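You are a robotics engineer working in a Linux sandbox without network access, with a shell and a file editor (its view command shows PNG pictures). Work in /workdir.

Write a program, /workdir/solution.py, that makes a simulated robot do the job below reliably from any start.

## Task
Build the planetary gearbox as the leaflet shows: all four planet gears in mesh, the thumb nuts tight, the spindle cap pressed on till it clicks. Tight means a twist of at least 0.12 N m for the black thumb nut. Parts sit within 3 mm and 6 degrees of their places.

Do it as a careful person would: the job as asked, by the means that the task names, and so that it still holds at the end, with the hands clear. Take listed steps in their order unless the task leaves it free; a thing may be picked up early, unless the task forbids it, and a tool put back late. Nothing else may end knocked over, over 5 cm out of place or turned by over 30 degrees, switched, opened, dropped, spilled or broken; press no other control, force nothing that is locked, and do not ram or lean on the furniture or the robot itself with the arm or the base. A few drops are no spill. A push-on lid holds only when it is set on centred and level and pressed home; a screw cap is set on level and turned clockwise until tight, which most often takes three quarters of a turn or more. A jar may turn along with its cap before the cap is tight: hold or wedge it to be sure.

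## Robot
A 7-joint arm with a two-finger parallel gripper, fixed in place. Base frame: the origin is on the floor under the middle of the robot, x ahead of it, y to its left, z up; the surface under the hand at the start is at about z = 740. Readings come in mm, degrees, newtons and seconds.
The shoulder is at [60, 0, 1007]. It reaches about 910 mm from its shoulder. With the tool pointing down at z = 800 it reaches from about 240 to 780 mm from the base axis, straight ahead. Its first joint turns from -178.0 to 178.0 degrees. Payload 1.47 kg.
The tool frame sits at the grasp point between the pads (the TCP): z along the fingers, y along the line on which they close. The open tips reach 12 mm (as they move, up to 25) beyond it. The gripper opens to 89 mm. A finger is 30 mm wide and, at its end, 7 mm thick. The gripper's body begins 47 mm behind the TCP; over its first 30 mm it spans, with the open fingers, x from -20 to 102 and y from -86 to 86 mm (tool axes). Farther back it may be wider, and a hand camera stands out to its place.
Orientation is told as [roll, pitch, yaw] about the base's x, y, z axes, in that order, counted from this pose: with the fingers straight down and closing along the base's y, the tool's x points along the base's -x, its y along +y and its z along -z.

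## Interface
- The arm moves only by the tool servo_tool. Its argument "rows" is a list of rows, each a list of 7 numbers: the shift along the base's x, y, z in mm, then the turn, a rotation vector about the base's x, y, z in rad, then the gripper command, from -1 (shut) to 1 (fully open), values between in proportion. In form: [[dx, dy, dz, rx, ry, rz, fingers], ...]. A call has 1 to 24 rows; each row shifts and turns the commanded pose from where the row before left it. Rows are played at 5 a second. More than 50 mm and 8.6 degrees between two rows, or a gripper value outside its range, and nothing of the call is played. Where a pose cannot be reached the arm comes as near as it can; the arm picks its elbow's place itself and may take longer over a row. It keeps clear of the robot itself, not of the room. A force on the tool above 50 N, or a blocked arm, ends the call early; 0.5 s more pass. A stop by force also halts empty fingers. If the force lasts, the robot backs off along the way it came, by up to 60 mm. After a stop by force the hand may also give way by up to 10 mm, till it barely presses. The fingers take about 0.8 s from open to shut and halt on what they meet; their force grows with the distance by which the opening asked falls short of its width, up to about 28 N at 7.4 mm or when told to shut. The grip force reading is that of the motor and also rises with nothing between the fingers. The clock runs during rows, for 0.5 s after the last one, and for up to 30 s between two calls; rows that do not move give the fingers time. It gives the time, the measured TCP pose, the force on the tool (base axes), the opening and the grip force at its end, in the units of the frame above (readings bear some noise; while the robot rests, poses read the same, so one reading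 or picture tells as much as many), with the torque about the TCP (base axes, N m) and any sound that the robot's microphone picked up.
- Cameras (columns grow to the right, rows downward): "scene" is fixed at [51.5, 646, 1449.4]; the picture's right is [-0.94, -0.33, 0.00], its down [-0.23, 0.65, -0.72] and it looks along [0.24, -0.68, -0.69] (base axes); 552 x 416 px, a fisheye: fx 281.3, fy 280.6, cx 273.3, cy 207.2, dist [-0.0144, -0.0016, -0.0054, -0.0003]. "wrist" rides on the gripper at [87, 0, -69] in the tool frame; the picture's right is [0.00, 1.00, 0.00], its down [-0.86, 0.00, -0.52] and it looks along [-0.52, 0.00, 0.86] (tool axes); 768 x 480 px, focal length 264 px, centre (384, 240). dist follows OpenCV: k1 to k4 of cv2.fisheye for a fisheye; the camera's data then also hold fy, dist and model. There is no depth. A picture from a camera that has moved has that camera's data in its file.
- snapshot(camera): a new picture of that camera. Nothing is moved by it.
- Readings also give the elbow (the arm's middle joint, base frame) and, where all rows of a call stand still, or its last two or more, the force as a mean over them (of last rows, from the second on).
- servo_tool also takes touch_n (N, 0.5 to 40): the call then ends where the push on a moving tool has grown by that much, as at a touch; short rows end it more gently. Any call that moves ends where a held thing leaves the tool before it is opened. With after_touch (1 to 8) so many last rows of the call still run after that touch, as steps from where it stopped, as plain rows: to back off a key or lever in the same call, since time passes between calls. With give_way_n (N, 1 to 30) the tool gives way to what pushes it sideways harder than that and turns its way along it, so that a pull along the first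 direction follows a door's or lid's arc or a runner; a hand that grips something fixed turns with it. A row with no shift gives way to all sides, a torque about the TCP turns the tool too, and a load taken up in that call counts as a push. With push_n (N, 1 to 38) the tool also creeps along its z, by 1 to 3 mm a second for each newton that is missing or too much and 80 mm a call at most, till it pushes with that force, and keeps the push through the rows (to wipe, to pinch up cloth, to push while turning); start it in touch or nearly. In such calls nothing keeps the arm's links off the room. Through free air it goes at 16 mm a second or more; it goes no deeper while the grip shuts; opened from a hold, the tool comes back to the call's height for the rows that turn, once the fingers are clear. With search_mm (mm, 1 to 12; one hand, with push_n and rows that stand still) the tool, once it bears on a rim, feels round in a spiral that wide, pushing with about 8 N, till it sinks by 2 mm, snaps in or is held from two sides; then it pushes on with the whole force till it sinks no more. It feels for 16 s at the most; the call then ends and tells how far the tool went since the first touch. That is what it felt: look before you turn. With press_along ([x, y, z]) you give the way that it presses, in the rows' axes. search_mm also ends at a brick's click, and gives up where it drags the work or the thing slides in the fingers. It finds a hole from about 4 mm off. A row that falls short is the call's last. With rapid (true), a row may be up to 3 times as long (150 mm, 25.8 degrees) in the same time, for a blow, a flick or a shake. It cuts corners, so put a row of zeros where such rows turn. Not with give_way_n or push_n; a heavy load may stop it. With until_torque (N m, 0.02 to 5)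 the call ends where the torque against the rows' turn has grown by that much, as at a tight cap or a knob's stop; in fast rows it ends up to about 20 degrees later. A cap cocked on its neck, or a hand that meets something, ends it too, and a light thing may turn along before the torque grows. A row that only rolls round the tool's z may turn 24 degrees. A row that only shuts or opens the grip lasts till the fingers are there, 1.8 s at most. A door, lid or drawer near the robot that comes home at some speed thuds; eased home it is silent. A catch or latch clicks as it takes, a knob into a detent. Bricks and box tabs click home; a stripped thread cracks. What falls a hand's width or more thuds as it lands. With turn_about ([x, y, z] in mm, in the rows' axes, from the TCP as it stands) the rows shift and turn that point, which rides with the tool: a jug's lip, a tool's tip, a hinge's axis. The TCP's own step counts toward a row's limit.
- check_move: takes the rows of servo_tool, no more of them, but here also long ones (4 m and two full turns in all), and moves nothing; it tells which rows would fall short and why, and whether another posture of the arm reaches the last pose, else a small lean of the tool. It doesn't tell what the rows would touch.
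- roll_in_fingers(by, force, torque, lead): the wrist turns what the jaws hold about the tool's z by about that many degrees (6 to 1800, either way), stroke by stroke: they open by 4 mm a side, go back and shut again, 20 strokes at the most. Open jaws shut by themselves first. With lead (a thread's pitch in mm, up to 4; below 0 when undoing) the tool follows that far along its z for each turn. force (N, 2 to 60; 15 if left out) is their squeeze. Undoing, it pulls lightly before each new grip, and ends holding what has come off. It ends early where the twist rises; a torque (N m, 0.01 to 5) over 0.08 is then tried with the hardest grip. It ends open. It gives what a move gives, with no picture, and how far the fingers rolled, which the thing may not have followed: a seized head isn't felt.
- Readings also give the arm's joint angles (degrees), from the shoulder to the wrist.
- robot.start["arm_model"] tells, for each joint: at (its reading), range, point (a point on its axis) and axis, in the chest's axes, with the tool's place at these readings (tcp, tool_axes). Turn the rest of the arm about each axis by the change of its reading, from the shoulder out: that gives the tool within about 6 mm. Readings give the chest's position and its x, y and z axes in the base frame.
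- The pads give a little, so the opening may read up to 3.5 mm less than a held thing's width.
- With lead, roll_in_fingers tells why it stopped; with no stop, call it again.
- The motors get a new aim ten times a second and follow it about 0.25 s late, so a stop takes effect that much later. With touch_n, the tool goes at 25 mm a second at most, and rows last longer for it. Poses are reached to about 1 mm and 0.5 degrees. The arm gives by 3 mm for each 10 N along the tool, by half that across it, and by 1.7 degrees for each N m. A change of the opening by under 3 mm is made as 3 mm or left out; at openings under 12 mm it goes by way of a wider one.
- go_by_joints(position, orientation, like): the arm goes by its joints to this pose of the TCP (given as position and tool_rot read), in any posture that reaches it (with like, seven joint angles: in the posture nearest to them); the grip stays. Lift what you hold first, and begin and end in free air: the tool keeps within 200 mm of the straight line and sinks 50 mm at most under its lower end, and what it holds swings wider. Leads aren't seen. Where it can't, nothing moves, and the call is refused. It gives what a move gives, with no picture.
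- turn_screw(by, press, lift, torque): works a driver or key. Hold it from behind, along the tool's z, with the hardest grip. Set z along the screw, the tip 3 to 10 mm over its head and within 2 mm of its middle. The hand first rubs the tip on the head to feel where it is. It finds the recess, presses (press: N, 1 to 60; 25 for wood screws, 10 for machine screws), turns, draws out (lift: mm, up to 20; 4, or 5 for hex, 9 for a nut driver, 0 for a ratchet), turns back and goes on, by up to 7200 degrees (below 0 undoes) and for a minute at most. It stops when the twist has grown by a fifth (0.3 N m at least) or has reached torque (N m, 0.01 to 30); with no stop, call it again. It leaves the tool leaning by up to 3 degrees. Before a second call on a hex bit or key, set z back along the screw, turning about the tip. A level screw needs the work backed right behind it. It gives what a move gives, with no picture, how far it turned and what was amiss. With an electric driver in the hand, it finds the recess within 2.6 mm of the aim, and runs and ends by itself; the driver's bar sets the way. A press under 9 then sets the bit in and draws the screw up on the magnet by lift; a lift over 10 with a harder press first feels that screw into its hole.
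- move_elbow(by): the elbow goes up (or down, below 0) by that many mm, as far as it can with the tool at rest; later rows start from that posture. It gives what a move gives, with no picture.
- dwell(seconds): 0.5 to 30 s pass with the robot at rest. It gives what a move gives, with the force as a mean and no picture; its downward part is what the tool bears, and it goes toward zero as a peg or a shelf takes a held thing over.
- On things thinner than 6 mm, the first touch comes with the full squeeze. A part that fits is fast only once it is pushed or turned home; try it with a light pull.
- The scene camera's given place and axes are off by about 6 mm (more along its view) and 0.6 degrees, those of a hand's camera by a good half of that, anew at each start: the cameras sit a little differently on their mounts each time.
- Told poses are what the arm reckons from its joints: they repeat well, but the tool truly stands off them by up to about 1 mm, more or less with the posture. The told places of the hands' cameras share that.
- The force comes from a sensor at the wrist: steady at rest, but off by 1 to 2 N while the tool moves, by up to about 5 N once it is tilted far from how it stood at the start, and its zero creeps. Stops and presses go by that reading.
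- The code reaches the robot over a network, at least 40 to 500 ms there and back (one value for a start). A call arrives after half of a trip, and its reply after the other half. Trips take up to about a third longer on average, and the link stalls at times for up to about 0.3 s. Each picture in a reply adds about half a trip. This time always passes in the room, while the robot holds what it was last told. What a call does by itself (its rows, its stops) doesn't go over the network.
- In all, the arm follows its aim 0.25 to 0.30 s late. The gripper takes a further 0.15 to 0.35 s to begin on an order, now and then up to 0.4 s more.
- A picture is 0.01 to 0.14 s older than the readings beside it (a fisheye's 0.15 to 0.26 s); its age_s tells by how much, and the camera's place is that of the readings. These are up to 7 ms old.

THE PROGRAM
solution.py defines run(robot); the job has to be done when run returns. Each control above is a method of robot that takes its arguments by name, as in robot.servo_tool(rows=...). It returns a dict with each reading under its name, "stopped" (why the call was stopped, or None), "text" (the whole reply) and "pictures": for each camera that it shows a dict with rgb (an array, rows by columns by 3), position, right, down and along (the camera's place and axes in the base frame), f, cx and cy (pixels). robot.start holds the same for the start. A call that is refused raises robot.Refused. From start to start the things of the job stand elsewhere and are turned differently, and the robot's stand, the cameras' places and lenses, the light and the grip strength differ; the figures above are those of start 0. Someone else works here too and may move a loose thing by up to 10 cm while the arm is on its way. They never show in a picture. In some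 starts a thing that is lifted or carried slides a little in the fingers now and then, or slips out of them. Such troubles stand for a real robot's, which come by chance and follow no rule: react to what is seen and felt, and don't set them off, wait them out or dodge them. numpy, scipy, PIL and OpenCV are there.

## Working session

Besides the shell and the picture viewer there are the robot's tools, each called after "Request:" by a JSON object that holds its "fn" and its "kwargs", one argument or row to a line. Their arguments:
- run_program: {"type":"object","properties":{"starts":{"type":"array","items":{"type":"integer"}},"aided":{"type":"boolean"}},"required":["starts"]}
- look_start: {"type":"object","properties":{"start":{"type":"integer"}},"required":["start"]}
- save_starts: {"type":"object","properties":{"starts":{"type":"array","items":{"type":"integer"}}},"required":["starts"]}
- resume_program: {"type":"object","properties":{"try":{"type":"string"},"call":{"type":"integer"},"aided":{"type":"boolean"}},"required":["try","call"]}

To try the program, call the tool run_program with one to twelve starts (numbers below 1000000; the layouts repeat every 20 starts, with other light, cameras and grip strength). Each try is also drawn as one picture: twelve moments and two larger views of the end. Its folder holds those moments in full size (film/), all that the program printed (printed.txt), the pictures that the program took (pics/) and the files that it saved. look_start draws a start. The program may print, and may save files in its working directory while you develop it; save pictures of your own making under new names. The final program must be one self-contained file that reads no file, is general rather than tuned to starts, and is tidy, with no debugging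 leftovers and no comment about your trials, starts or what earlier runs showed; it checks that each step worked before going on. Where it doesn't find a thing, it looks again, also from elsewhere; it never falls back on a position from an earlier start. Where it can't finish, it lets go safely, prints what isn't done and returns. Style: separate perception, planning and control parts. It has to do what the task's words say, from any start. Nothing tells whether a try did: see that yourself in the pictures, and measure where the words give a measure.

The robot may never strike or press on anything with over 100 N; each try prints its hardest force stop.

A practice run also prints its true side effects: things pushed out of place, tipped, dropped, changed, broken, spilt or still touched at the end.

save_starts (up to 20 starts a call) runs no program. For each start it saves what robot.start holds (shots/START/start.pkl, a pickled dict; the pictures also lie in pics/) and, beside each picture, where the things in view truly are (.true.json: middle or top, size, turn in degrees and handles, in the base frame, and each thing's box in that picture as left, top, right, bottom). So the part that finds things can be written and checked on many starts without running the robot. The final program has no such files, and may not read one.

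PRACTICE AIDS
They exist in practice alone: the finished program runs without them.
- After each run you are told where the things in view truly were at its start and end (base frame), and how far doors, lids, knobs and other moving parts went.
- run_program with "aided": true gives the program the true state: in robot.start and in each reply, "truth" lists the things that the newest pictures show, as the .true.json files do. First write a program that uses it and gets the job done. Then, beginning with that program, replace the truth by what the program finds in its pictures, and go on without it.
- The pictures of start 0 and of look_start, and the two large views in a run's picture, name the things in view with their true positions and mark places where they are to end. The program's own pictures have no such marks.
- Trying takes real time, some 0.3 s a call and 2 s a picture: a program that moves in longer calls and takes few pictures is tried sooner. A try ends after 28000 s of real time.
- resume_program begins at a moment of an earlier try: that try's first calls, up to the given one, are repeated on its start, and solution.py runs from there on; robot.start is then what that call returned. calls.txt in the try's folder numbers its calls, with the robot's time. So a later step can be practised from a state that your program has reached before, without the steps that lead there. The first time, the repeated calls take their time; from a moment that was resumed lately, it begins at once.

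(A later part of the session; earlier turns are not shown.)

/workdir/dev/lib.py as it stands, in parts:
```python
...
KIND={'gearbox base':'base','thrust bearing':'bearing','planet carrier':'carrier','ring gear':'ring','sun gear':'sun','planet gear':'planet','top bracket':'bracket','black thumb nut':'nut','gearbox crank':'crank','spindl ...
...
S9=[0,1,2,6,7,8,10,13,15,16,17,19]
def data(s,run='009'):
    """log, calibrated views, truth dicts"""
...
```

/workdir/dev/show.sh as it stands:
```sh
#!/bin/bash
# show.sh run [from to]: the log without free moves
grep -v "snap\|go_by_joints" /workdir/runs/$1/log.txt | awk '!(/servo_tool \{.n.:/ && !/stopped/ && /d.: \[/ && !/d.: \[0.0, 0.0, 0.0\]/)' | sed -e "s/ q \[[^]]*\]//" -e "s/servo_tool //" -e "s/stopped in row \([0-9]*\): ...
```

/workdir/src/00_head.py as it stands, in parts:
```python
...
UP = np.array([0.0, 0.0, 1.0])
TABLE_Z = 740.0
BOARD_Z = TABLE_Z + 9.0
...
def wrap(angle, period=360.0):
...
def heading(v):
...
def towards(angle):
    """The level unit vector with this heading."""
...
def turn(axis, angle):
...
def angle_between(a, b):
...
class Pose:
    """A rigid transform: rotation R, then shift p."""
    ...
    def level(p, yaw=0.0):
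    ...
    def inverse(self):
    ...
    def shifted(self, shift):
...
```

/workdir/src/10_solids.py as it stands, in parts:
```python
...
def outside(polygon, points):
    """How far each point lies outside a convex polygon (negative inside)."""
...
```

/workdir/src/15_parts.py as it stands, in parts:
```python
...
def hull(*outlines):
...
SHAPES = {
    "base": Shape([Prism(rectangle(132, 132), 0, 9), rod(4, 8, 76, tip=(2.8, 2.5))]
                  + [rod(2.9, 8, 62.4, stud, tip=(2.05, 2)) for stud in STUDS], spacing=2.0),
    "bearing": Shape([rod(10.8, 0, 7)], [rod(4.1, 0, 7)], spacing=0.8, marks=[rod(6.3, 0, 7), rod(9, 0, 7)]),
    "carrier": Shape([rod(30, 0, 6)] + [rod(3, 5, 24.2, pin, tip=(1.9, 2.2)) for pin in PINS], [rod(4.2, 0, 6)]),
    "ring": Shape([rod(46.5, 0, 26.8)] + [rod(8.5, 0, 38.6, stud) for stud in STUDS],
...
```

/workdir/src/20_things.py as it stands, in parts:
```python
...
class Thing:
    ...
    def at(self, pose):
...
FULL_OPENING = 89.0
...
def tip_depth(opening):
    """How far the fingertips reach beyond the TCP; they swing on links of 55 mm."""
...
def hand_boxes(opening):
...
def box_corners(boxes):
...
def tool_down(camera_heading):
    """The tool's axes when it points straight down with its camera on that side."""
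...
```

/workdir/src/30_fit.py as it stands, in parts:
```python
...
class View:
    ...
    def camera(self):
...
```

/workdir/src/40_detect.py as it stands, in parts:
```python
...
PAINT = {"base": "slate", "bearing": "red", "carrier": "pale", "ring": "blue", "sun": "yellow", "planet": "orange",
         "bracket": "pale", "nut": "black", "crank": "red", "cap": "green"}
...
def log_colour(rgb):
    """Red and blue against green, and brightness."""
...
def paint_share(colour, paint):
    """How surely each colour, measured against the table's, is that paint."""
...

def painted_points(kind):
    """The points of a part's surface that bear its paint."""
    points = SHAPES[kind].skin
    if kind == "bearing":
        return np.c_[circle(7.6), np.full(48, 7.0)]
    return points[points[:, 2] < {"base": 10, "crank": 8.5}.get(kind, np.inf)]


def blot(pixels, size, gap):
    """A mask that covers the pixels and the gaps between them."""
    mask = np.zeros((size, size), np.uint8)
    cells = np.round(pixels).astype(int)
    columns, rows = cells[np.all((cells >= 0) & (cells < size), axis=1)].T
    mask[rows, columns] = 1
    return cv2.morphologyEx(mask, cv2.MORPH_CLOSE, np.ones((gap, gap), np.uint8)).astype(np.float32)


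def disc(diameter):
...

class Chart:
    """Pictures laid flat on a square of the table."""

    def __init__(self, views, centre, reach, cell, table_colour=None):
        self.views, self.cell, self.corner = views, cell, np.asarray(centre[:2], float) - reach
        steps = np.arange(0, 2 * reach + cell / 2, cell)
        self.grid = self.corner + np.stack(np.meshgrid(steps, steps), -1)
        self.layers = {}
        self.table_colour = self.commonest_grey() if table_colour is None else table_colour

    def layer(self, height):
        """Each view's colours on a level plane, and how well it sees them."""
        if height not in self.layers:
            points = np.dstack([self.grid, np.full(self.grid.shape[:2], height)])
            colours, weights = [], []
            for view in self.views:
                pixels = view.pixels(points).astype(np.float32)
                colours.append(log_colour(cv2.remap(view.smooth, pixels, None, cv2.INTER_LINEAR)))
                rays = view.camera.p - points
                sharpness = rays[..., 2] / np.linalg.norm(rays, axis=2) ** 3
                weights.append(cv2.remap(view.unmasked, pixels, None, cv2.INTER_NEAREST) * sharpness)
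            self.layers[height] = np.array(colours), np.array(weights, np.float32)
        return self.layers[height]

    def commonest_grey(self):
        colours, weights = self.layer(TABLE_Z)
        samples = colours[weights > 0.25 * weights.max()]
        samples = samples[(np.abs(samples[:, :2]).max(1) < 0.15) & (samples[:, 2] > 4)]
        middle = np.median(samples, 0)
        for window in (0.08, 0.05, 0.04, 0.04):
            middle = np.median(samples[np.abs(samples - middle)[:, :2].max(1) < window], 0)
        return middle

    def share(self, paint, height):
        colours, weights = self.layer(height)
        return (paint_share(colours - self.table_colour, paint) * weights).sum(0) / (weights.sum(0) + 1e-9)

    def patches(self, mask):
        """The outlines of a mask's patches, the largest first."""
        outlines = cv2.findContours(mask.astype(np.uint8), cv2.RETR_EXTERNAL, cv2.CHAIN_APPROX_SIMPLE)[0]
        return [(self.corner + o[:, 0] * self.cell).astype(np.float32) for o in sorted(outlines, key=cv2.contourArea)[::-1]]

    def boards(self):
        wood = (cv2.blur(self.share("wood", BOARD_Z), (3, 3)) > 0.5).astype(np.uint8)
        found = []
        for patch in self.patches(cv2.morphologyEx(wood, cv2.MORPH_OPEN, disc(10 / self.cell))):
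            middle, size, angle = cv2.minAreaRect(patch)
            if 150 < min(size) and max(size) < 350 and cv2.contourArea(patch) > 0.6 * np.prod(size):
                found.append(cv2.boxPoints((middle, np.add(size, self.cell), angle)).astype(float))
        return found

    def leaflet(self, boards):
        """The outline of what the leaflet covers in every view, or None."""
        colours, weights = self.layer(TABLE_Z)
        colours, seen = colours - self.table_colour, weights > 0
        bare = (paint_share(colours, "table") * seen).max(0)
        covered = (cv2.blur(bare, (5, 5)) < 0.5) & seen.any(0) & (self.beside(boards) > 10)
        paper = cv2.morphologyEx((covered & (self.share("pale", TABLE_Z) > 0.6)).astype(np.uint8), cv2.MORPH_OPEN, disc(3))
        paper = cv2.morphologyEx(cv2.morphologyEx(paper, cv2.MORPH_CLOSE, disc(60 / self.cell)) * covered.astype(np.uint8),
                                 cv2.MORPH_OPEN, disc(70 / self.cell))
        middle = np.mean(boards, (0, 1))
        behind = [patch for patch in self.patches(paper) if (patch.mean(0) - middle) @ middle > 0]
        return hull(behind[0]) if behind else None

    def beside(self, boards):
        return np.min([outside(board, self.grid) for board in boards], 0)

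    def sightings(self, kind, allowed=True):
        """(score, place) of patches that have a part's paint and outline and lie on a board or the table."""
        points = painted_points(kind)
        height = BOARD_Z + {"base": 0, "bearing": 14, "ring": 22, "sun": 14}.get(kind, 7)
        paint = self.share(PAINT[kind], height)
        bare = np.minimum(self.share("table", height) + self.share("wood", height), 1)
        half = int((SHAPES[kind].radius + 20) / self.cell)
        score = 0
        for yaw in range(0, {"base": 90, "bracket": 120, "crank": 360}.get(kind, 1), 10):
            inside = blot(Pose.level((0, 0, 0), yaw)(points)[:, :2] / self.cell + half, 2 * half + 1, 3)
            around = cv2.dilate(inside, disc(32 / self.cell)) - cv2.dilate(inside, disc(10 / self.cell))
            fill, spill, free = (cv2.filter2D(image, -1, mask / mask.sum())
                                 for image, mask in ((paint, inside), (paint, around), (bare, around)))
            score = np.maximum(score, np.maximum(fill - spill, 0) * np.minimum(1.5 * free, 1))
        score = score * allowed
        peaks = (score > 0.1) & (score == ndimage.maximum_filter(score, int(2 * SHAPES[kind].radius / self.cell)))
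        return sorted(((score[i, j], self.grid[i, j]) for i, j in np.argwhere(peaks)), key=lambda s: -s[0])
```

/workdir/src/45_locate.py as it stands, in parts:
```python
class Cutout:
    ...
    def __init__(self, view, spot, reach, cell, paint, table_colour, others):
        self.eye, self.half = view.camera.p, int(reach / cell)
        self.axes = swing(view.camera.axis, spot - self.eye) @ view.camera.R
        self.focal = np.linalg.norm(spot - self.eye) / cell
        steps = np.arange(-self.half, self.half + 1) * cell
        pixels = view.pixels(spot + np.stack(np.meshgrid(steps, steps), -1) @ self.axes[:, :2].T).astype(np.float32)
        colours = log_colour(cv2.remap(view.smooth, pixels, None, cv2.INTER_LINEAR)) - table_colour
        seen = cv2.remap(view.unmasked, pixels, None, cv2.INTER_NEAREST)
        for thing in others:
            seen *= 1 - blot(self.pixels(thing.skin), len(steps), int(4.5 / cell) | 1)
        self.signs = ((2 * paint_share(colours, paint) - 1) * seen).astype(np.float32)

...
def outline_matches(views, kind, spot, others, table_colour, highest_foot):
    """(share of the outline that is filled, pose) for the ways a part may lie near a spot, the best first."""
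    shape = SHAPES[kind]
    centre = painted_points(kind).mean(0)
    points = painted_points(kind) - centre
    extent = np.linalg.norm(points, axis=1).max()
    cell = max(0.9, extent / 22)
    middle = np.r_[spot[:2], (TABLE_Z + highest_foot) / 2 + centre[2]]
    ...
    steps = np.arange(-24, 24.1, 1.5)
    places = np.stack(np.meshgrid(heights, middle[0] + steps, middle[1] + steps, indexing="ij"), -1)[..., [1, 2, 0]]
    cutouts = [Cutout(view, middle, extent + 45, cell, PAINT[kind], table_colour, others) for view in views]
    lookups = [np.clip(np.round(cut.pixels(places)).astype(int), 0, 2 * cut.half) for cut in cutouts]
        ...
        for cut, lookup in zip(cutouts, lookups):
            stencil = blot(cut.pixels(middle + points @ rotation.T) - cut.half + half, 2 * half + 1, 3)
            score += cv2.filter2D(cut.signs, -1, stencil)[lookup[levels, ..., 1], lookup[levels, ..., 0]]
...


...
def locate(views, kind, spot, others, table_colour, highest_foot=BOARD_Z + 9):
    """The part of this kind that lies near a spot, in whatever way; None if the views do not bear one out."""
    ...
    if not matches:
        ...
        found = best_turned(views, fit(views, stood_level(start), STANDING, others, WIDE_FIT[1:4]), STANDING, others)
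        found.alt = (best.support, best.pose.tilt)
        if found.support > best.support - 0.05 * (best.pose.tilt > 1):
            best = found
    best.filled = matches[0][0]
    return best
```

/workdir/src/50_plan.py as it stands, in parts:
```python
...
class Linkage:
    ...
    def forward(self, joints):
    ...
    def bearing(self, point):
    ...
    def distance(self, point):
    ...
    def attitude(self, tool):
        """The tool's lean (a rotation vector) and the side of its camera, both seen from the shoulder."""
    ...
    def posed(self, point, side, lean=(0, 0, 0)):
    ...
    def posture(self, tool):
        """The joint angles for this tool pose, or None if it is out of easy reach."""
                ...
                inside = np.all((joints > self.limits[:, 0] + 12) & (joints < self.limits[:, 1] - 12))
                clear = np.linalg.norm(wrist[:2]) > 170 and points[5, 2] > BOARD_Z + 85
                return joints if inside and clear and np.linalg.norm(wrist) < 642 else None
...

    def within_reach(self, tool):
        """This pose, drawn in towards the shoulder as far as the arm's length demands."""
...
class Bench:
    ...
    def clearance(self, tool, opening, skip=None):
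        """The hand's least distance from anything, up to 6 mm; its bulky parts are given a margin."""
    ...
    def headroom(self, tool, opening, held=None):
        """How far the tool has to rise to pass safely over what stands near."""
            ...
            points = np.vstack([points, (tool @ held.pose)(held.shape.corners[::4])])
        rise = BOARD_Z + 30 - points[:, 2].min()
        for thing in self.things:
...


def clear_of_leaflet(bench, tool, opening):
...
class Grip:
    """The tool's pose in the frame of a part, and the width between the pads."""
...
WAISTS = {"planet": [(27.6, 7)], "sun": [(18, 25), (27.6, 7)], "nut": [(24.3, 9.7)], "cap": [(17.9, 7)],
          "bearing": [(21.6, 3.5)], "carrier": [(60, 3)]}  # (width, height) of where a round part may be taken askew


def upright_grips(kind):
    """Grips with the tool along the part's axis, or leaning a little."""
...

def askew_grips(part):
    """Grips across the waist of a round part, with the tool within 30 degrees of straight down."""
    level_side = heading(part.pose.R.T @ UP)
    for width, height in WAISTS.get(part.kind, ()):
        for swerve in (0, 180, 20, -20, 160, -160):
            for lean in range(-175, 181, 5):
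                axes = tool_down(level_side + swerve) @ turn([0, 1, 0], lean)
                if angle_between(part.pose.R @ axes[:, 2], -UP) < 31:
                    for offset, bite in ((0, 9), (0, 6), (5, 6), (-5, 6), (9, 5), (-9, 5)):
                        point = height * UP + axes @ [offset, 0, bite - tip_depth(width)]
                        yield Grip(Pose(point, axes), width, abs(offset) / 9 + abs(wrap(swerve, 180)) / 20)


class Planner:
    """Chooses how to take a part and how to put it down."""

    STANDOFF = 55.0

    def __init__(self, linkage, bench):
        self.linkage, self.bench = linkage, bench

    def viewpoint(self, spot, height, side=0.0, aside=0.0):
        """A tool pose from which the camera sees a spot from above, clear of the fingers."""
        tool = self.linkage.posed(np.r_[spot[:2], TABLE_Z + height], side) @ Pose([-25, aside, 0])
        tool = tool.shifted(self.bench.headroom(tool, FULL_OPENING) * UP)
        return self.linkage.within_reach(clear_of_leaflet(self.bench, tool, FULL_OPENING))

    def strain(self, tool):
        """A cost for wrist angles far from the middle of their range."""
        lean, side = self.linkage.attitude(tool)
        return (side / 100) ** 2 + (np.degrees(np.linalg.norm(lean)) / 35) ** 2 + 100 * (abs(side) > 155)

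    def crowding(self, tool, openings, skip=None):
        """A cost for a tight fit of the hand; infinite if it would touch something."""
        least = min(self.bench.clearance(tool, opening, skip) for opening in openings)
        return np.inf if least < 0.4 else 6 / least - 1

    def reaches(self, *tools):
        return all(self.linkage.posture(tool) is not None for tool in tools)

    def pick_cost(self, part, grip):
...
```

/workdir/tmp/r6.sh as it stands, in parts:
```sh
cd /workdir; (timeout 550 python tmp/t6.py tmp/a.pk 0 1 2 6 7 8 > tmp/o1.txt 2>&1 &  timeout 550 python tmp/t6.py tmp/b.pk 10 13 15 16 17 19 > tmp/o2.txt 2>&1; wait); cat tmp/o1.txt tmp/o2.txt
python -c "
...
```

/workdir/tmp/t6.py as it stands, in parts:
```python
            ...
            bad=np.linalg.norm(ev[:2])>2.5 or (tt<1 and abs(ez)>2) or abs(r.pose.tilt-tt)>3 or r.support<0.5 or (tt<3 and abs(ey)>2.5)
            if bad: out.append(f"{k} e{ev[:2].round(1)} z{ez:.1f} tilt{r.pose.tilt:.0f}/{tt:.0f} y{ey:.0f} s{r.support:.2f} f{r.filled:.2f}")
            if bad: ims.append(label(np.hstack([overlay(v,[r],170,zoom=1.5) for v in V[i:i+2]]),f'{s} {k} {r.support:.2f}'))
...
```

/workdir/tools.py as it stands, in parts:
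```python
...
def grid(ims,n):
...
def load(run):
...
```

```bash
cd /workdir; W=420 dev/show.sh 006_start5 | grep -A22 "PLAN nut" | grep -v "built \(bear\|ring\|carr\|plan\|sun\)"; W=300 dev/show.sh 007_start5 | grep -A30 "PLAN crank" | grep -v "built" | cut -c1-250;  W=300 dev/show.sh 007_start5 | grep -A34 "PLAN cap" | grep -v "built" | cut -c1-250; python - <<'EOF'
exec(open('/workdir/dev/lib.py').read())
for s in (0,1,7,19):
    L=load(f'009_start{s}'); print({t['name']:t['size'] for l in L for t in l['truth'] if t['name'] not in KIND})
print(pickle.load(open('shots/0/start.pkl','rb'))['arm_model']['range'])
EOF
```

```text
[343s #172] PLAN nut <nut p[459. 61. 749.] yaw12.0 tilt0.0 s0.00> [ 0. 0. 32.57] 0.0 0.5 0.98
[350s #174] found <nut p[458.47 60.95 749. ] yaw11.8 tilt0.0 s0.73> [-0.53 -0.05 0. ]
[353s #176] {touch_n: 6, n: 7, d: [0.4, 0.2, -25.3]} -> [458.8, 60.9, 781.4] [0.1, 0.0, -168.0] F [0.1, 0.2, -0.3] T [-0.03, 0.02, 0.01] w 33.7 0.0 
[355s #177] {n: 2, d: [0.0, 0.0, 0.0]} -> [458.8, 60.9, 781.4] [0.1, 0.0, -168.0] F [0.06, 0.3, -0.33] T [-0.05, 0.01, 0.01] w 24.5 28.0 
[355s #178] in hand [ 0.48 0.18 -0.08] [ 0.09 0.76 -0.11] 0.68
[357s #180] {n: 2, d: [0.0, 0.0, 0.0]} -> [459.1, 61.2, 791.5] [0.1, 0.0, -168.0] F [-0.09, 0.1, -0.29] T [0.0, -0.02, 0.0] w 24.5 28.1 
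[361s #182] in hand [0.22 0.19 0.05] [ 0.03 -0.07 0.07] 0.67
[361s #182] built base p[399.99 261.78 739.84] yaw-13.3 tilt0.2 0.79
[361s #182] built bracket p[-0.24 0.43 48.44] yaw-120.3 tilt0.1 0.74
[362s #183] off seat [ 0.11 0.32 11.28] [ 0.33 0.01 -0.07]
[364s #184] {n: 2, d: [0.0, 0.0, 0.0]} -> [412.8, 315.1, 838.7] [-0.1, 0.3, -133.3] F [-0.07, 0.22, -0.51] T [-0.03, -0.02, 0.0] w 24.5 27.8 
[365s #185] {touch_n: 6, n: 4, d: [-0.2, -0.0, -13.5]} -> [413.0, 315.6, 834.0] [0.0, -0.2, -133.3] F [0.1, 0.6, 0.1] T [-0.06, -0.05, 0.0] w 24.5 28.4 TOUCH
[365s #185] off seat [0.26 0.47 6.79] [-0.11 0.28 -0.08]
[366s #186] {n: 2, d: [0.0, 0.0, 0.0]} -> [413.0, 315.6, 834.0] [0.0, -0.2, -133.3] F [-0.09, 0.52, -0.23] T [-0.06, -0.06, 0.01] w 24.5 27.8 
[395s #188] roll_in_fingers {by: 360, force: 15, torque: 0.2, lead: 1.0} -> [412.8, 315.8, 833.5] [0.7, -0.2, -133.4] F [0.0, 0.2, -0.23] T [-0.03, -0.02, 0.01] w 37.7 0.0 {fingers rolled: 360.0, strokes: 4} 
[526s #19] PLAN crank <crank p[587.76 179.07 749. ] yaw-75.0 tilt0.0 s0.00> [30. 0. 36.14] 90.0 3.0 0.8
[531s #21] found <crank p[587.08 179.17 749.15] yaw-74.7 tilt0.2 s0.73> [-0.68 0.09 0.15]
[535s #23] {touch_n: 6, n: 7, d: [0.8, 0.1, -25.3]} -> [595.5, 150.6, 785.6] [0.2, 0.1, -164.6] F [-0.2, 0.4, -0.4] T [-0.05, -0.02, 0.0] w 23.5 0.1 
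[536s #24] {n: 2, d: [0.0, 0.0, 0.0]} -> [595.5, 150.6, 785.6] [0.2, 0.1, -164.6] F [-0.24, 0.32, -0.35] T [-0.04, -0.03, 0.0] w 15.0 28.0 
[536s #25] in hand [ 0.73 -0.09 -0.92] [ 0.02 -0.16 0.29] 0.68
[539s #27] {n: 2, d: [0.0, 0.0, 0.0]} -> [595.6, 150.3, 795.2] [0.2, 0.1, -164.6] F [-0.12, 0.3, -0.4] T [-0.04, -0.01, 0.0] w 15.0 27.5 
[544s #29] in hand [ 0.78 -0.11 -0.92] [0.02 0.11 0.28] 0.67
[546s #30] off seat [ 0.04 0.72 11.98] [0.11 0.15 0.05]
[546s #31] {n: 2, d: [0.0, 0.0, 0.0]} -> [430.0, 265.6, 844.6] [0.2, 0.2, -85.4] F [-0.08, 0.13, -0.25] T [-0.02, 0.0, 0.01] w 15.0 27.6 
[548s #32] {touch_n: 6, n: 4, d: [-0.2, -0.6, -14.1]} -> [431.0, 265.1, 841.2] [0.2, 0.2, -85.4] F [-0.1, 0.2, -0.5] T [-0.02, -0.02, 0.0] w 15.0 28.1 TOUCH
[548s #32] off seat [1.14 0.12 8.78] [0.11 0.15 0.05]
[555s #33] {push_n: 10, search_mm: 3, n: 3, d: [0.0, 0.0, 0.0]} -> [430.7, 262.7, 832.5] [-0.7, -0.2, -84.9] F [-0.31, 0.43, 6.94] T [-0.06, -0.01, 0.0] w 15.0 27.6 {the tool went since the first touch: [-0.9, -2.8, -8.3], stopped in row 3: it sank a
[555s #33] off seat [ 0.33 -2.84 0.55] [-0.37 1.01 0.55]
[556s #34] {n: 2, d: [0.0, 0.0, 0.0]} -> [430.8, 262.6, 832.4] [-0.8, -0.2, -84.9] F [-0.2, 0.43, -0.12] T [-0.04, -0.01, 0.0] w 15.0 27.8 
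[558s #35] {n: 2, d: [0.0, 0.0, 0.0]} -> [430.8, 262.6, 832.4] [-0.8, -0.2, -84.9] F [-0.15, 0.37, -0.32] T [-0.05, -0.02, 0.0] w 21.8 0.1 
[559s #37] PLAN cap <cap p[623. -20. 749.] yaw-34.0 tilt0.0 s0.00> [ 0. 0. 29.16] 30.0 0.0 0.52
[566s #39] found <cap p[622.02 -20.06 749.03] yaw-32.7 tilt0.0 s0.73> [-0.98 -0.06 0.03]
[569s #41] {touch_n: 6, n: 6, d: [-0.4, -0.9, -24.9]} -> [622.0, -21.2, 777.5] [-0.2, 0.0, 175.8] F [0.0, 0.3, -0.3] T [-0.03, 0.0, 0.0] w 26.5 0.1 
[571s #42] {n: 2, d: [0.0, 0.0, 0.0]} -> [622.1, -21.4, 778.7] [-0.2, 0.0, 175.8] F [-0.15, 0.35, -0.07] T [-0.05, -0.02, 0.0] w 18.0 28.1 
[571s #43] in hand [ 0.65 1.01 -0.33] [ 0.8 0.78 -0.11] 0.49
[573s #45] {n: 2, d: [0.0, 0.0, 0.0]} -> [622.5, -20.6, 787.8] [-0.2, 0.0, 175.8] F [-0.19, 0.33, -0.3] T [-0.04, -0.02, -0.01] w 18.0 27.3 
[577s #47] in hand [ 0.24 1.19 -0.23] [ 0.27 -0.11 -0.04] 0.66
[579s #48] off seat [ 0.45 -0.33 13.43] [0.16 0.05 0.02]
[580s #49] {n: 2, d: [0.0, 0.0, 0.0]} -> [400.7, 263.1, 850.3] [-0.1, 0.1, -163.7] F [0.03, 0.22, -0.46] T [-0.03, 0.02, 0.0] w 18.0 27.9 
[581s #50] {touch_n: 6, n: 5, d: [-0.6, 0.4, -15.6]} -> [400.2, 263.2, 842.9] [-0.1, 0.0, -163.6] F [-2.2, 0.7, 0.2] T [0.0, 0.05, 0.0] w 18.0 28.0 TOUCH
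[581s #50] off seat [ 0. -0.25 6.23] [0.13 0.15 0.11]
[582s #51] {n: 2, d: [0.0, 0.0, 0.0]} -> [400.3, 263.2, 842.9] [-0.1, 0.0, -163.7] F [-2.27, 1.15, -0.36] T [-0.01, 0.05, 0.0] w 18.0 27.6 
[585s #53] off seat [-0.25 0.07 -1.17] [0.16 0.05 0.02]
[587s #55] {n: 2, d: [0.0, 0.0, 0.0]} -> [400.3, 263.9, 835.6] [-0.1, 0.1, -163.7] F [-0.23, -0.03, -0.02] T [-0.02, 0.01, 0.0] w 24.8 0.1 
{'gear board': [250.0, 220.0, 20.0], 'cover board': [250.0, 220.0, 9.0], 'gearbox leaflet': [420.0, 193.0, 265.0]}
{'gear board': [250.0, 220.0, 20.0], 'cover board': [250.0, 220.0, 9.0]}
{'gear board': [250.0, 220.0, 20.0], 'gearbox leaflet': [420.0, 193.0, 265.0], 'cover board': [250.0, 220.0, 9.0]}
{'gear board': [250.0, 220.0, 20.0], 'cover board': [250.0, 220.0, 9.0], 'gearbox leaflet': [420.0, 193.0, 265.0]}
[[-175.0, 175.0], [-116.0, 118.0], [-175.0, 175.0], [-3.0, 181.0], [-175.0, 175.0], [-95.0, 178.0], [-175.0, 175.0]]
```

```bash
cd /workdir; python - <<'EOF'
s=open('src/45_locate.py').read()
s=s.replace("        found.alt = (best.support, best.pose.tilt)\n","").replace("    best.filled = matches[0][0]\n","")
open('src/45_locate.py','w').write(s)
s=open('tmp/t6.py').read().replace(" f{r.filled:.2f}","")
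open('tmp/t6.py','w').write(s)

s=open('src/40_detect.py').read()
i=s.index('class Chart:')
s=s[:i]+'''class Chart:
    """Pictures laid flat on a stretch of the table."""

    def __init__(self, views, low, high, cell, table_colour=None):
        self.views, self.cell, self.corner = views, cell, np.array(low[:2], float)
        self.grid = np.stack(np.meshgrid(np.arange(low[0], high[0], cell), np.arange(low[1], high[1], cell)), -1)
        self.layers = {}
        self.table_colour = self.commonest_grey() if table_colour is None else table_colour

    def layer(self, height):
        """Each view's colours on a level plane, and how well it sees them."""
        if height not in self.layers:
            points = np.dstack([self.grid, np.full(self.grid.shape[:2], height)])
            colours, weights = [], []
            for view in self.views:
                pixels = view.pixels(points).astype(np.float32)
                colours.append(log_colour(cv2.remap(view.smooth, pixels, None, cv2.INTER_LINEAR)))
                rays = view.camera.p - points
                sharpness = rays[..., 2] / np.linalg.norm(rays, axis=2) ** 3
                weights.append(cv2.remap(view.unmasked, pixels, None, cv2.INTER_NEAREST) * sharpness)
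            self.layers[height] = np.array(colours), np.array(weights, np.float32)
        return self.layers[height]

    def commonest_grey(self):
        colours, weights = self.layer(TABLE_Z)
        samples = colours[weights > 0.25 * weights.max()]
        samples = samples[(np.abs(samples[:, :2]).max(1) < 0.15) & (samples[:, 2] > 4)]
        middle = np.median(samples, 0)
        for window in (0.08, 0.05, 0.04, 0.04):
            middle = np.median(samples[np.abs(samples - middle)[:, :2].max(1) < window], 0)
        return middle

    def share(self, paint, height):
        colours, weights = self.layer(height)
        return (paint_share(colours - self.table_colour, paint) * weights).sum(0) / (weights.sum(0) + 1e-9)

    def patches(self, mask):
        """The outlines of a mask's patches, the largest first."""
        outlines = cv2.findContours(mask.astype(np.uint8), cv2.RETR_EXTERNAL, cv2.CHAIN_APPROX_SIMPLE)[0]
        outlines = sorted(outlines, key=cv2.contourArea, reverse=True)
        return [(self.corner + outline[:, 0] * self.cell).astype(np.float32) for outline in outlines]

    def beside(self, outlines):
        """How far each cell lies from the nearest of some convex outlines."""
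        mask = np.ones(self.grid.shape[:2], np.uint8)
        for outline in outlines:
            cv2.fillConvexPoly(mask, np.round((outline - self.corner) / self.cell).astype(np.int32), 0)
        return cv2.distanceTransform(mask, cv2.DIST_L2, 3).astype(float) * self.cell

    def boards(self):
        wood = (cv2.blur(self.share("wood", BOARD_Z), (3, 3)) > 0.5).astype(np.uint8)
        found = []
        for patch in self.patches(cv2.morphologyEx(wood, cv2.MORPH_OPEN, disc(10 / self.cell))):
            middle, size, angle = cv2.minAreaRect(patch)
            if 170 < min(size) and max(size) < 300 and cv2.contourArea(patch) > 0.6 * np.prod(size):
                found.append(cv2.boxPoints((middle, np.add(size, self.cell), angle)).astype(float))
        return found

    def leaflet(self, boards):
        """The outline of what the leaflet covers in every view, or None."""
        colours, weights = self.layer(TABLE_Z)
        bare = (paint_share(colours - self.table_colour, "table") * (weights > 0)).max(0)
        covered = (cv2.blur(bare, (3, 3)) < 0.5) & (weights > 0).any(0) & (self.beside(boards) > 10)
        paper = (covered & (self.share("pale", TABLE_Z) > 0.6)).astype(np.uint8)
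        paper = cv2.morphologyEx(cv2.morphologyEx(paper, cv2.MORPH_OPEN, disc(3)), cv2.MORPH_CLOSE, disc(100 / self.cell))
        paper = cv2.morphologyEx(paper * covered.astype(np.uint8), cv2.MORPH_OPEN, disc(70 / self.cell))
        middle = np.mean(boards, (0, 1))
        behind = [patch for patch in self.patches(paper) if (patch.mean(0) - middle) @ middle > 0]
        return hull(behind[0]) if behind else None

    def covered(self, things, height):
        """Where things cover a layer in any of the views."""
        mask = np.zeros(self.grid.shape[:2], np.float32)
        for thing in things:
            for view in self.views:
                rays = thing.skin - view.camera.p
                points = view.camera.p + rays * (height - view.camera.p[2]) / np.minimum(rays[:, 2:], -1)
                mask = np.maximum(mask, blot((points[:, :2] - self.corner) / self.cell, mask.shape, 5))
        return cv2.dilate(mask, disc(3))

    def sightings(self, kind, known, allowed):
        """Places where a patch has a part's paint and outline and is none of the known things, the likeliest first."""
        points = painted_points(kind)
        height = BOARD_Z + {"base": 0, "bearing": 14, "ring": 22, "sun": 14}.get(kind, 7)
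        paint = self.share(PAINT[kind], height) * (1 - self.covered(lookalikes(kind, known), height))
        bare = np.minimum(self.share("table", height) + self.share("wood", height), 1)
        half = int((SHAPES[kind].radius + 20) / self.cell)
        score = 0
        for yaw in range(0, {"base": 90, "bracket": 120, "crank": 360}.get(kind, 1), 10):
            inside = blot(Pose.level((0, 0, 0), yaw)(points)[:, :2] / self.cell + half, (2 * half + 1,) * 2, 3)
            around = cv2.dilate(inside, disc(32 / self.cell)) - cv2.dilate(inside, disc(10 / self.cell))
            fill, spill, free = (cv2.filter2D(image, -1, mask / mask.sum())
                                 for image, mask in ((paint, inside), (paint, around), (bare, around)))
            score = np.maximum(score, (fill - spill) * np.clip(1.5 * free, 0.5, 1))
        score = score * allowed
        peaks = (score > 0.17) & (score == ndimage.maximum_filter(score, int(2 * SHAPES[kind].radius / self.cell)))
        return self.grid[peaks][np.argsort(-score[peaks])]
'''
s=s.replace('''    mask = np.zeros((size, size), np.uint8)
    cells = np.round(pixels).astype(int)
    columns, rows = cells[np.all((cells >= 0) & (cells < size), axis=1)].T
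''','''    mask = np.zeros(shape, np.uint8)
    cells = np.round(pixels).astype(int)
    columns, rows = cells[np.all((cells >= 0) & (cells < shape[::-1]), axis=1)].T
''').replace("def blot(pixels, size, gap):","def blot(pixels, shape, gap):")
s=s.replace('''def painted_points(kind):''','''def lookalikes(kind, things):
    """The things that bear the same paint as a part, the black knob of the crank included."""
    return [thing for thing in things if PAINT[thing.kind] == PAINT[kind] or (kind, thing.kind) == ("nut", "crank")]


def painted_points(kind):''')
open('src/40_detect.py','w').write(s)
s=open('src/45_locate.py').read()
s=s.replace("blot(self.pixels(thing.skin), len(steps), int(4.5 / cell) | 1)","blot(self.pixels(thing.skin), seen.shape, int(4.5 / cell) | 1)")
s=s.replace("- cut.half + half, 2 * half + 1, 3)","- cut.half + half, (2 * half + 1,) * 2, 3)")
s=s.replace("PAINT[kind], table_colour, others) for view in views]","PAINT[kind], table_colour, lookalikes(kind, others))\n               for view in views]")
open('src/45_locate.py','w').write(s)

s=open('src/50_plan.py').read()
i=s.index('def askew_grips(part):')
s=s[:i]+'''def askew_grips(part):
    """Grips across the waist of a round part, with the tool within about 30 degrees of straight down."""
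    down = part.pose.R.T @ -UP
    for width, height in WAISTS.get(part.kind, ()):
        for side in heading(down) + np.arange(0, 360, 15):
            for lean in range(-175, 181, 5):
                axes = tool_down(side) @ turn([0, 1, 0], lean)
                if axes[:, 2] @ down > 0.85:
                    for offset, bite in ((0, 9), (0, 6), (5, 6), (-5, 6), (9, 5), (-9, 5)):
                        point = height * UP + axes @ [offset, 0, bite - tip_depth(width)]
                        yield Grip(Pose(point, axes), width, 1 + abs(offset) / 9 + 4 * abs(axes[:, 1] @ down))


class Planner:
    """Chooses where to look from, how to take a part and how to put it down."""

    def __init__(self, linkage, bench):
        self.linkage, self.bench = linkage, bench
        self.failed = []  # tool poses at which a part could not be taken

    def lookout(self, bearing):
        """A tool pose high over the table, leaning outwards."""
        point = np.r_[self.linkage.shoulder[:2], TABLE_Z + 350] + 500 * towards(bearing)
        return self.linkage.posed(point, 0, np.radians([0, -18, 0]))

    def viewpoint(self, spot, height, side=0.0, aside=0.0):
        """A tool pose from which the camera sees a spot from above, clear of the fingers."""
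        tool = self.linkage.posed(np.r_[spot[:2], TABLE_Z + height], side) @ Pose([-25, aside, 0])
        tool = tool.shifted(self.bench.headroom(tool, FULL_OPENING) * UP)
        return self.linkage.within_reach(clear_of_leaflet(self.bench, tool, FULL_OPENING))

    def search_spots(self, near):
        """Spots that cover the boards and the table round them, beginning at `near`."""
        area = hull(*self.bench.boards)
        spots = near[:2] + 150 * (np.indices((13, 13)).reshape(2, -1).T - 6)
        spots = [spot for spot in spots[outside(area, spots) < 130] if 250 < self.linkage.distance(np.r_[spot, 0]) < 780]
        return [near[:2], *sorted(spots, key=lambda spot: np.linalg.norm(spot - near[:2]) or np.inf)]

    def strain(self, tool):
        """A cost for wrist angles far from the middle of their range."""
        lean, side = self.linkage.attitude(tool)
        lean = np.degrees(np.linalg.norm(lean))
        return (side / 100) ** 2 + (lean / 35) ** 2 if abs(side) < 155 and lean < 66 else np.inf

    def reaches(self, tool):
        """Whether the arm gets there with its wrist clear of everything."""
        joints = self.linkage.posture(tool)
        if joints is None:
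            return False
        wrist = self.linkage.forward(joints)[1][5]
        return all(np.linalg.norm(thing.middle - wrist) > 75 + thing.shape.radius for thing in self.bench.things)

    def tightness(self, tool, openings, retreat, skip=None):
        """A cost for a tight fit of the hand; infinite if it would touch something or is out of reach."""
        least = np.inf
        for pose, opening in [(tool, opening) for opening in openings] + [(tool.shifted(retreat / 2), openings[0])]:
            least = min(least, self.bench.clearance(pose, opening, skip))
            if least < 0.4:
                return np.inf
        return 6 / least - 1 if self.reaches(tool) and self.reaches(tool.shifted(retreat)) else np.inf

    def best_grip(self, part, grips, onward, hope=lambda grip: 0.0):
        """The cheapest grip, or None; `onward` gives the cost of putting the part down, which is at least `hope`."""
        def first_cost(grip):
            tool = part.pose @ grip.pose
            repeated = sum(shift < 40 and angle < 25 for shift, angle in map(tool.gap_to, self.failed))
            return grip.cost + self.strain(tool) + 8 * repeated

        best, least = None, 60.0
        for bound, cost, grip in sorted(((cost + hope(grip), cost, grip) for grip in grips for cost in [first_cost(grip)]),
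                                        key=lambda entry: entry[0]):
            if bound >= least:
                break
            tool = part.pose @ grip.pose
            if best is None or cost + onward(grip) < least:
                cost += self.tightness(tool, (grip.opening, grip.width), -30 * tool.axis, part)
                if cost < least and cost + onward(grip) < least:
                    best, least = grip, cost + onward(grip)
        return best

    def seating(self, grip, seats, rise, known):
        """(cost, seat) for the best of a part's seats with this grip; `known` keeps what was worked out before."""
        best = np.inf, None
        for seat in seats:
            tool = seat @ grip.pose
            key = (grip.width, *np.round(np.r_[tool.p * 3, tool.R[:, 0] * 50, tool.axis * 50]).astype(int))
            if key not in known:
                known[key] = self.strain(tool), None
            strain, tightness = known[key]
            if strain < best[0]:
                if tightness is None:
                    tightness = self.tightness(tool, (grip.width + 7, grip.width), rise * UP)
                    known[key] = strain, tightness
                best = min(best, (strain + tightness, seat), key=lambda entry: entry[0])
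        return best

    def direct_grip(self, part, seats, rise):
        """The best grip for taking a part straight to its seat, or None."""
        known = {}
        return self.best_grip(part, upright_grips(part.kind), lambda grip: self.seating(grip, seats, rise, known)[0])

    def free_spots(self, part):
        """Places on the boards with room to set a part down, the best first."""
        shares = np.indices((11, 11)).reshape(2, -1).T / 10
        spots = np.vstack([b[0] + shares @ [b[1] - b[0], b[3] - b[0]] for b in self.bench.boards])
        spots = spots[np.min([outside(board, spots) for board in self.bench.boards], 0) < -part.shape.radius - 15]
        room = np.min([np.linalg.norm(spots - thing.middle[:2], axis=1) - thing.shape.radius
                       for thing in self.bench.things if thing is not part], 0) - part.shape.radius
        cost = (0.15 * np.abs(np.linalg.norm(spots - self.linkage.shoulder[:2], axis=1) - 520)
                + 0.03 * np.linalg.norm(spots - part.middle[:2], axis=1) - np.minimum(room, 60))
        chosen = []
        for spot in spots[room > 8][np.argsort(cost[room > 8])]:
            if all(np.linalg.norm(spot - other[:2]) > 50 for other in chosen):
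                chosen.append(np.r_[spot, BOARD_Z])
        return chosen[:5]

    def stances(self, part, grip):
        """(cost, pose over the origin) to release a part in: so that it comes to stand, or else as it lay."""
        steady, lean = STEADY.get(part.kind, 5), angle_between(grip.pose.axis, -UP)
        upright = [(3 * (tip / steady) ** 2 + ((lean - tip) / 35) ** 2, turn(np.cross(grip.pose.axis, -UP), tip))
                   for tip in range(0, steady + 1, 5) if 0 <= lean - tip + 1e-6 < 66]
        for cost, rotation in upright + [(25, part.pose.R)] * int(part.pose.tilt > 40):
            pose = Pose(-rotation @ [0, 0, part.shape.height / 2], rotation)
            foot = part.at(pose).foot
            drop = max(0, foot + 1.5 - (pose @ grip.pose)(box_corners(hand_boxes(grip.width)))[..., 2].min())
            if drop < 7:
                yield cost + drop / 2, pose.shifted((drop - foot) * UP)

    def resting(self, part, grip, spots):
        """(cost, pose) for setting a part down on a free spot with this grip."""
        options = []
        for cost, stance in sorted(self.stances(part, grip), key=lambda entry: entry[0])[:3]:
            for rank, spot in enumerate(spots):
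                for yaw in range(0, 360, 30):
                    pose = Pose.level(spot, yaw) @ stance
                    askance = abs(wrap(heading(pose.axis) - self.linkage.bearing(spot))) / 20 * (cost >= 25)
                    options.append((cost + rank / 4 + askance + self.strain(pose @ grip.pose) / 2, pose))
        for cost, pose in sorted(options, key=lambda entry: entry[0])[:60]:
            tool = pose @ grip.pose
            if cost < np.inf and self.tightness(tool, (grip.opening, grip.width), -30 * tool.axis, part) < 6:
                return cost, pose
        return np.inf, None

    def restaging_grip(self, part):
        """The best grip for setting a part down upright or handier, or None."""
        spots, hopes, costs = self.free_spots(part), {}, {}

        def family(grip):
            """Grips that differ only by a turn about the part's axis are put down alike."""
            return grip.width, *np.round(np.r_[grip.pose.R[2] * 50, grip.pose.inverse().p]).astype(int)

        def hope(grip):
            if family(grip) not in hopes:
                hopes[family(grip)] = min((cost for cost, _ in self.stances(part, grip)), default=np.inf)
            return hopes[family(grip)]

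        def onward(grip):
            if family(grip) not in costs:
                costs[family(grip)] = self.resting(part, grip, spots)[0]
            return costs[family(grip)]

        return self.best_grip(part, [*upright_grips(part.kind), *askew_grips(part)], onward, hope)
'''
s=s.replace('''# (width, height) of where a round part may be taken askew
''','''# (width, height) of where a round part may be taken askew
STEADY = {"planet": 40, "sun": 25, "nut": 15, "cap": 25, "bearing": 40, "carrier": 40}  # it falls back upright from this tilt
''')
s=s.replace("rise = BOARD_Z + 30 - points[:, 2].min()","rise = BOARD_Z + 46 - points[:, 2].min()")
s=s.replace("points[5, 2] > BOARD_Z + 85","points[5, 2] > BOARD_Z + 75")
open('src/50_plan.py','w').write(s)
EOF
cat > tmp/mkbench.py <<'EOF'
exec(open('/workdir/dev/lib.py').read())
out={}
for s in S9:
    L,V,T=data(s); C=Chart(V[:3],(-200,-600),(1000,800),6.0); P=[]
    for i,l in enumerate(L):
        if 'tag' in l and (i-6)%2==0:
            k,spot=l['tag']; r=locate(V[i:i+2],k,spot,[],C.table_colour); P.append((k,r.pose.p,r.pose.R))
    out[s]=(P,T)
pickle.dump(out,open('tmp/benches.pk','wb'))
EOF
python tmp/mkbench.py
```

```text
(no output)
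```

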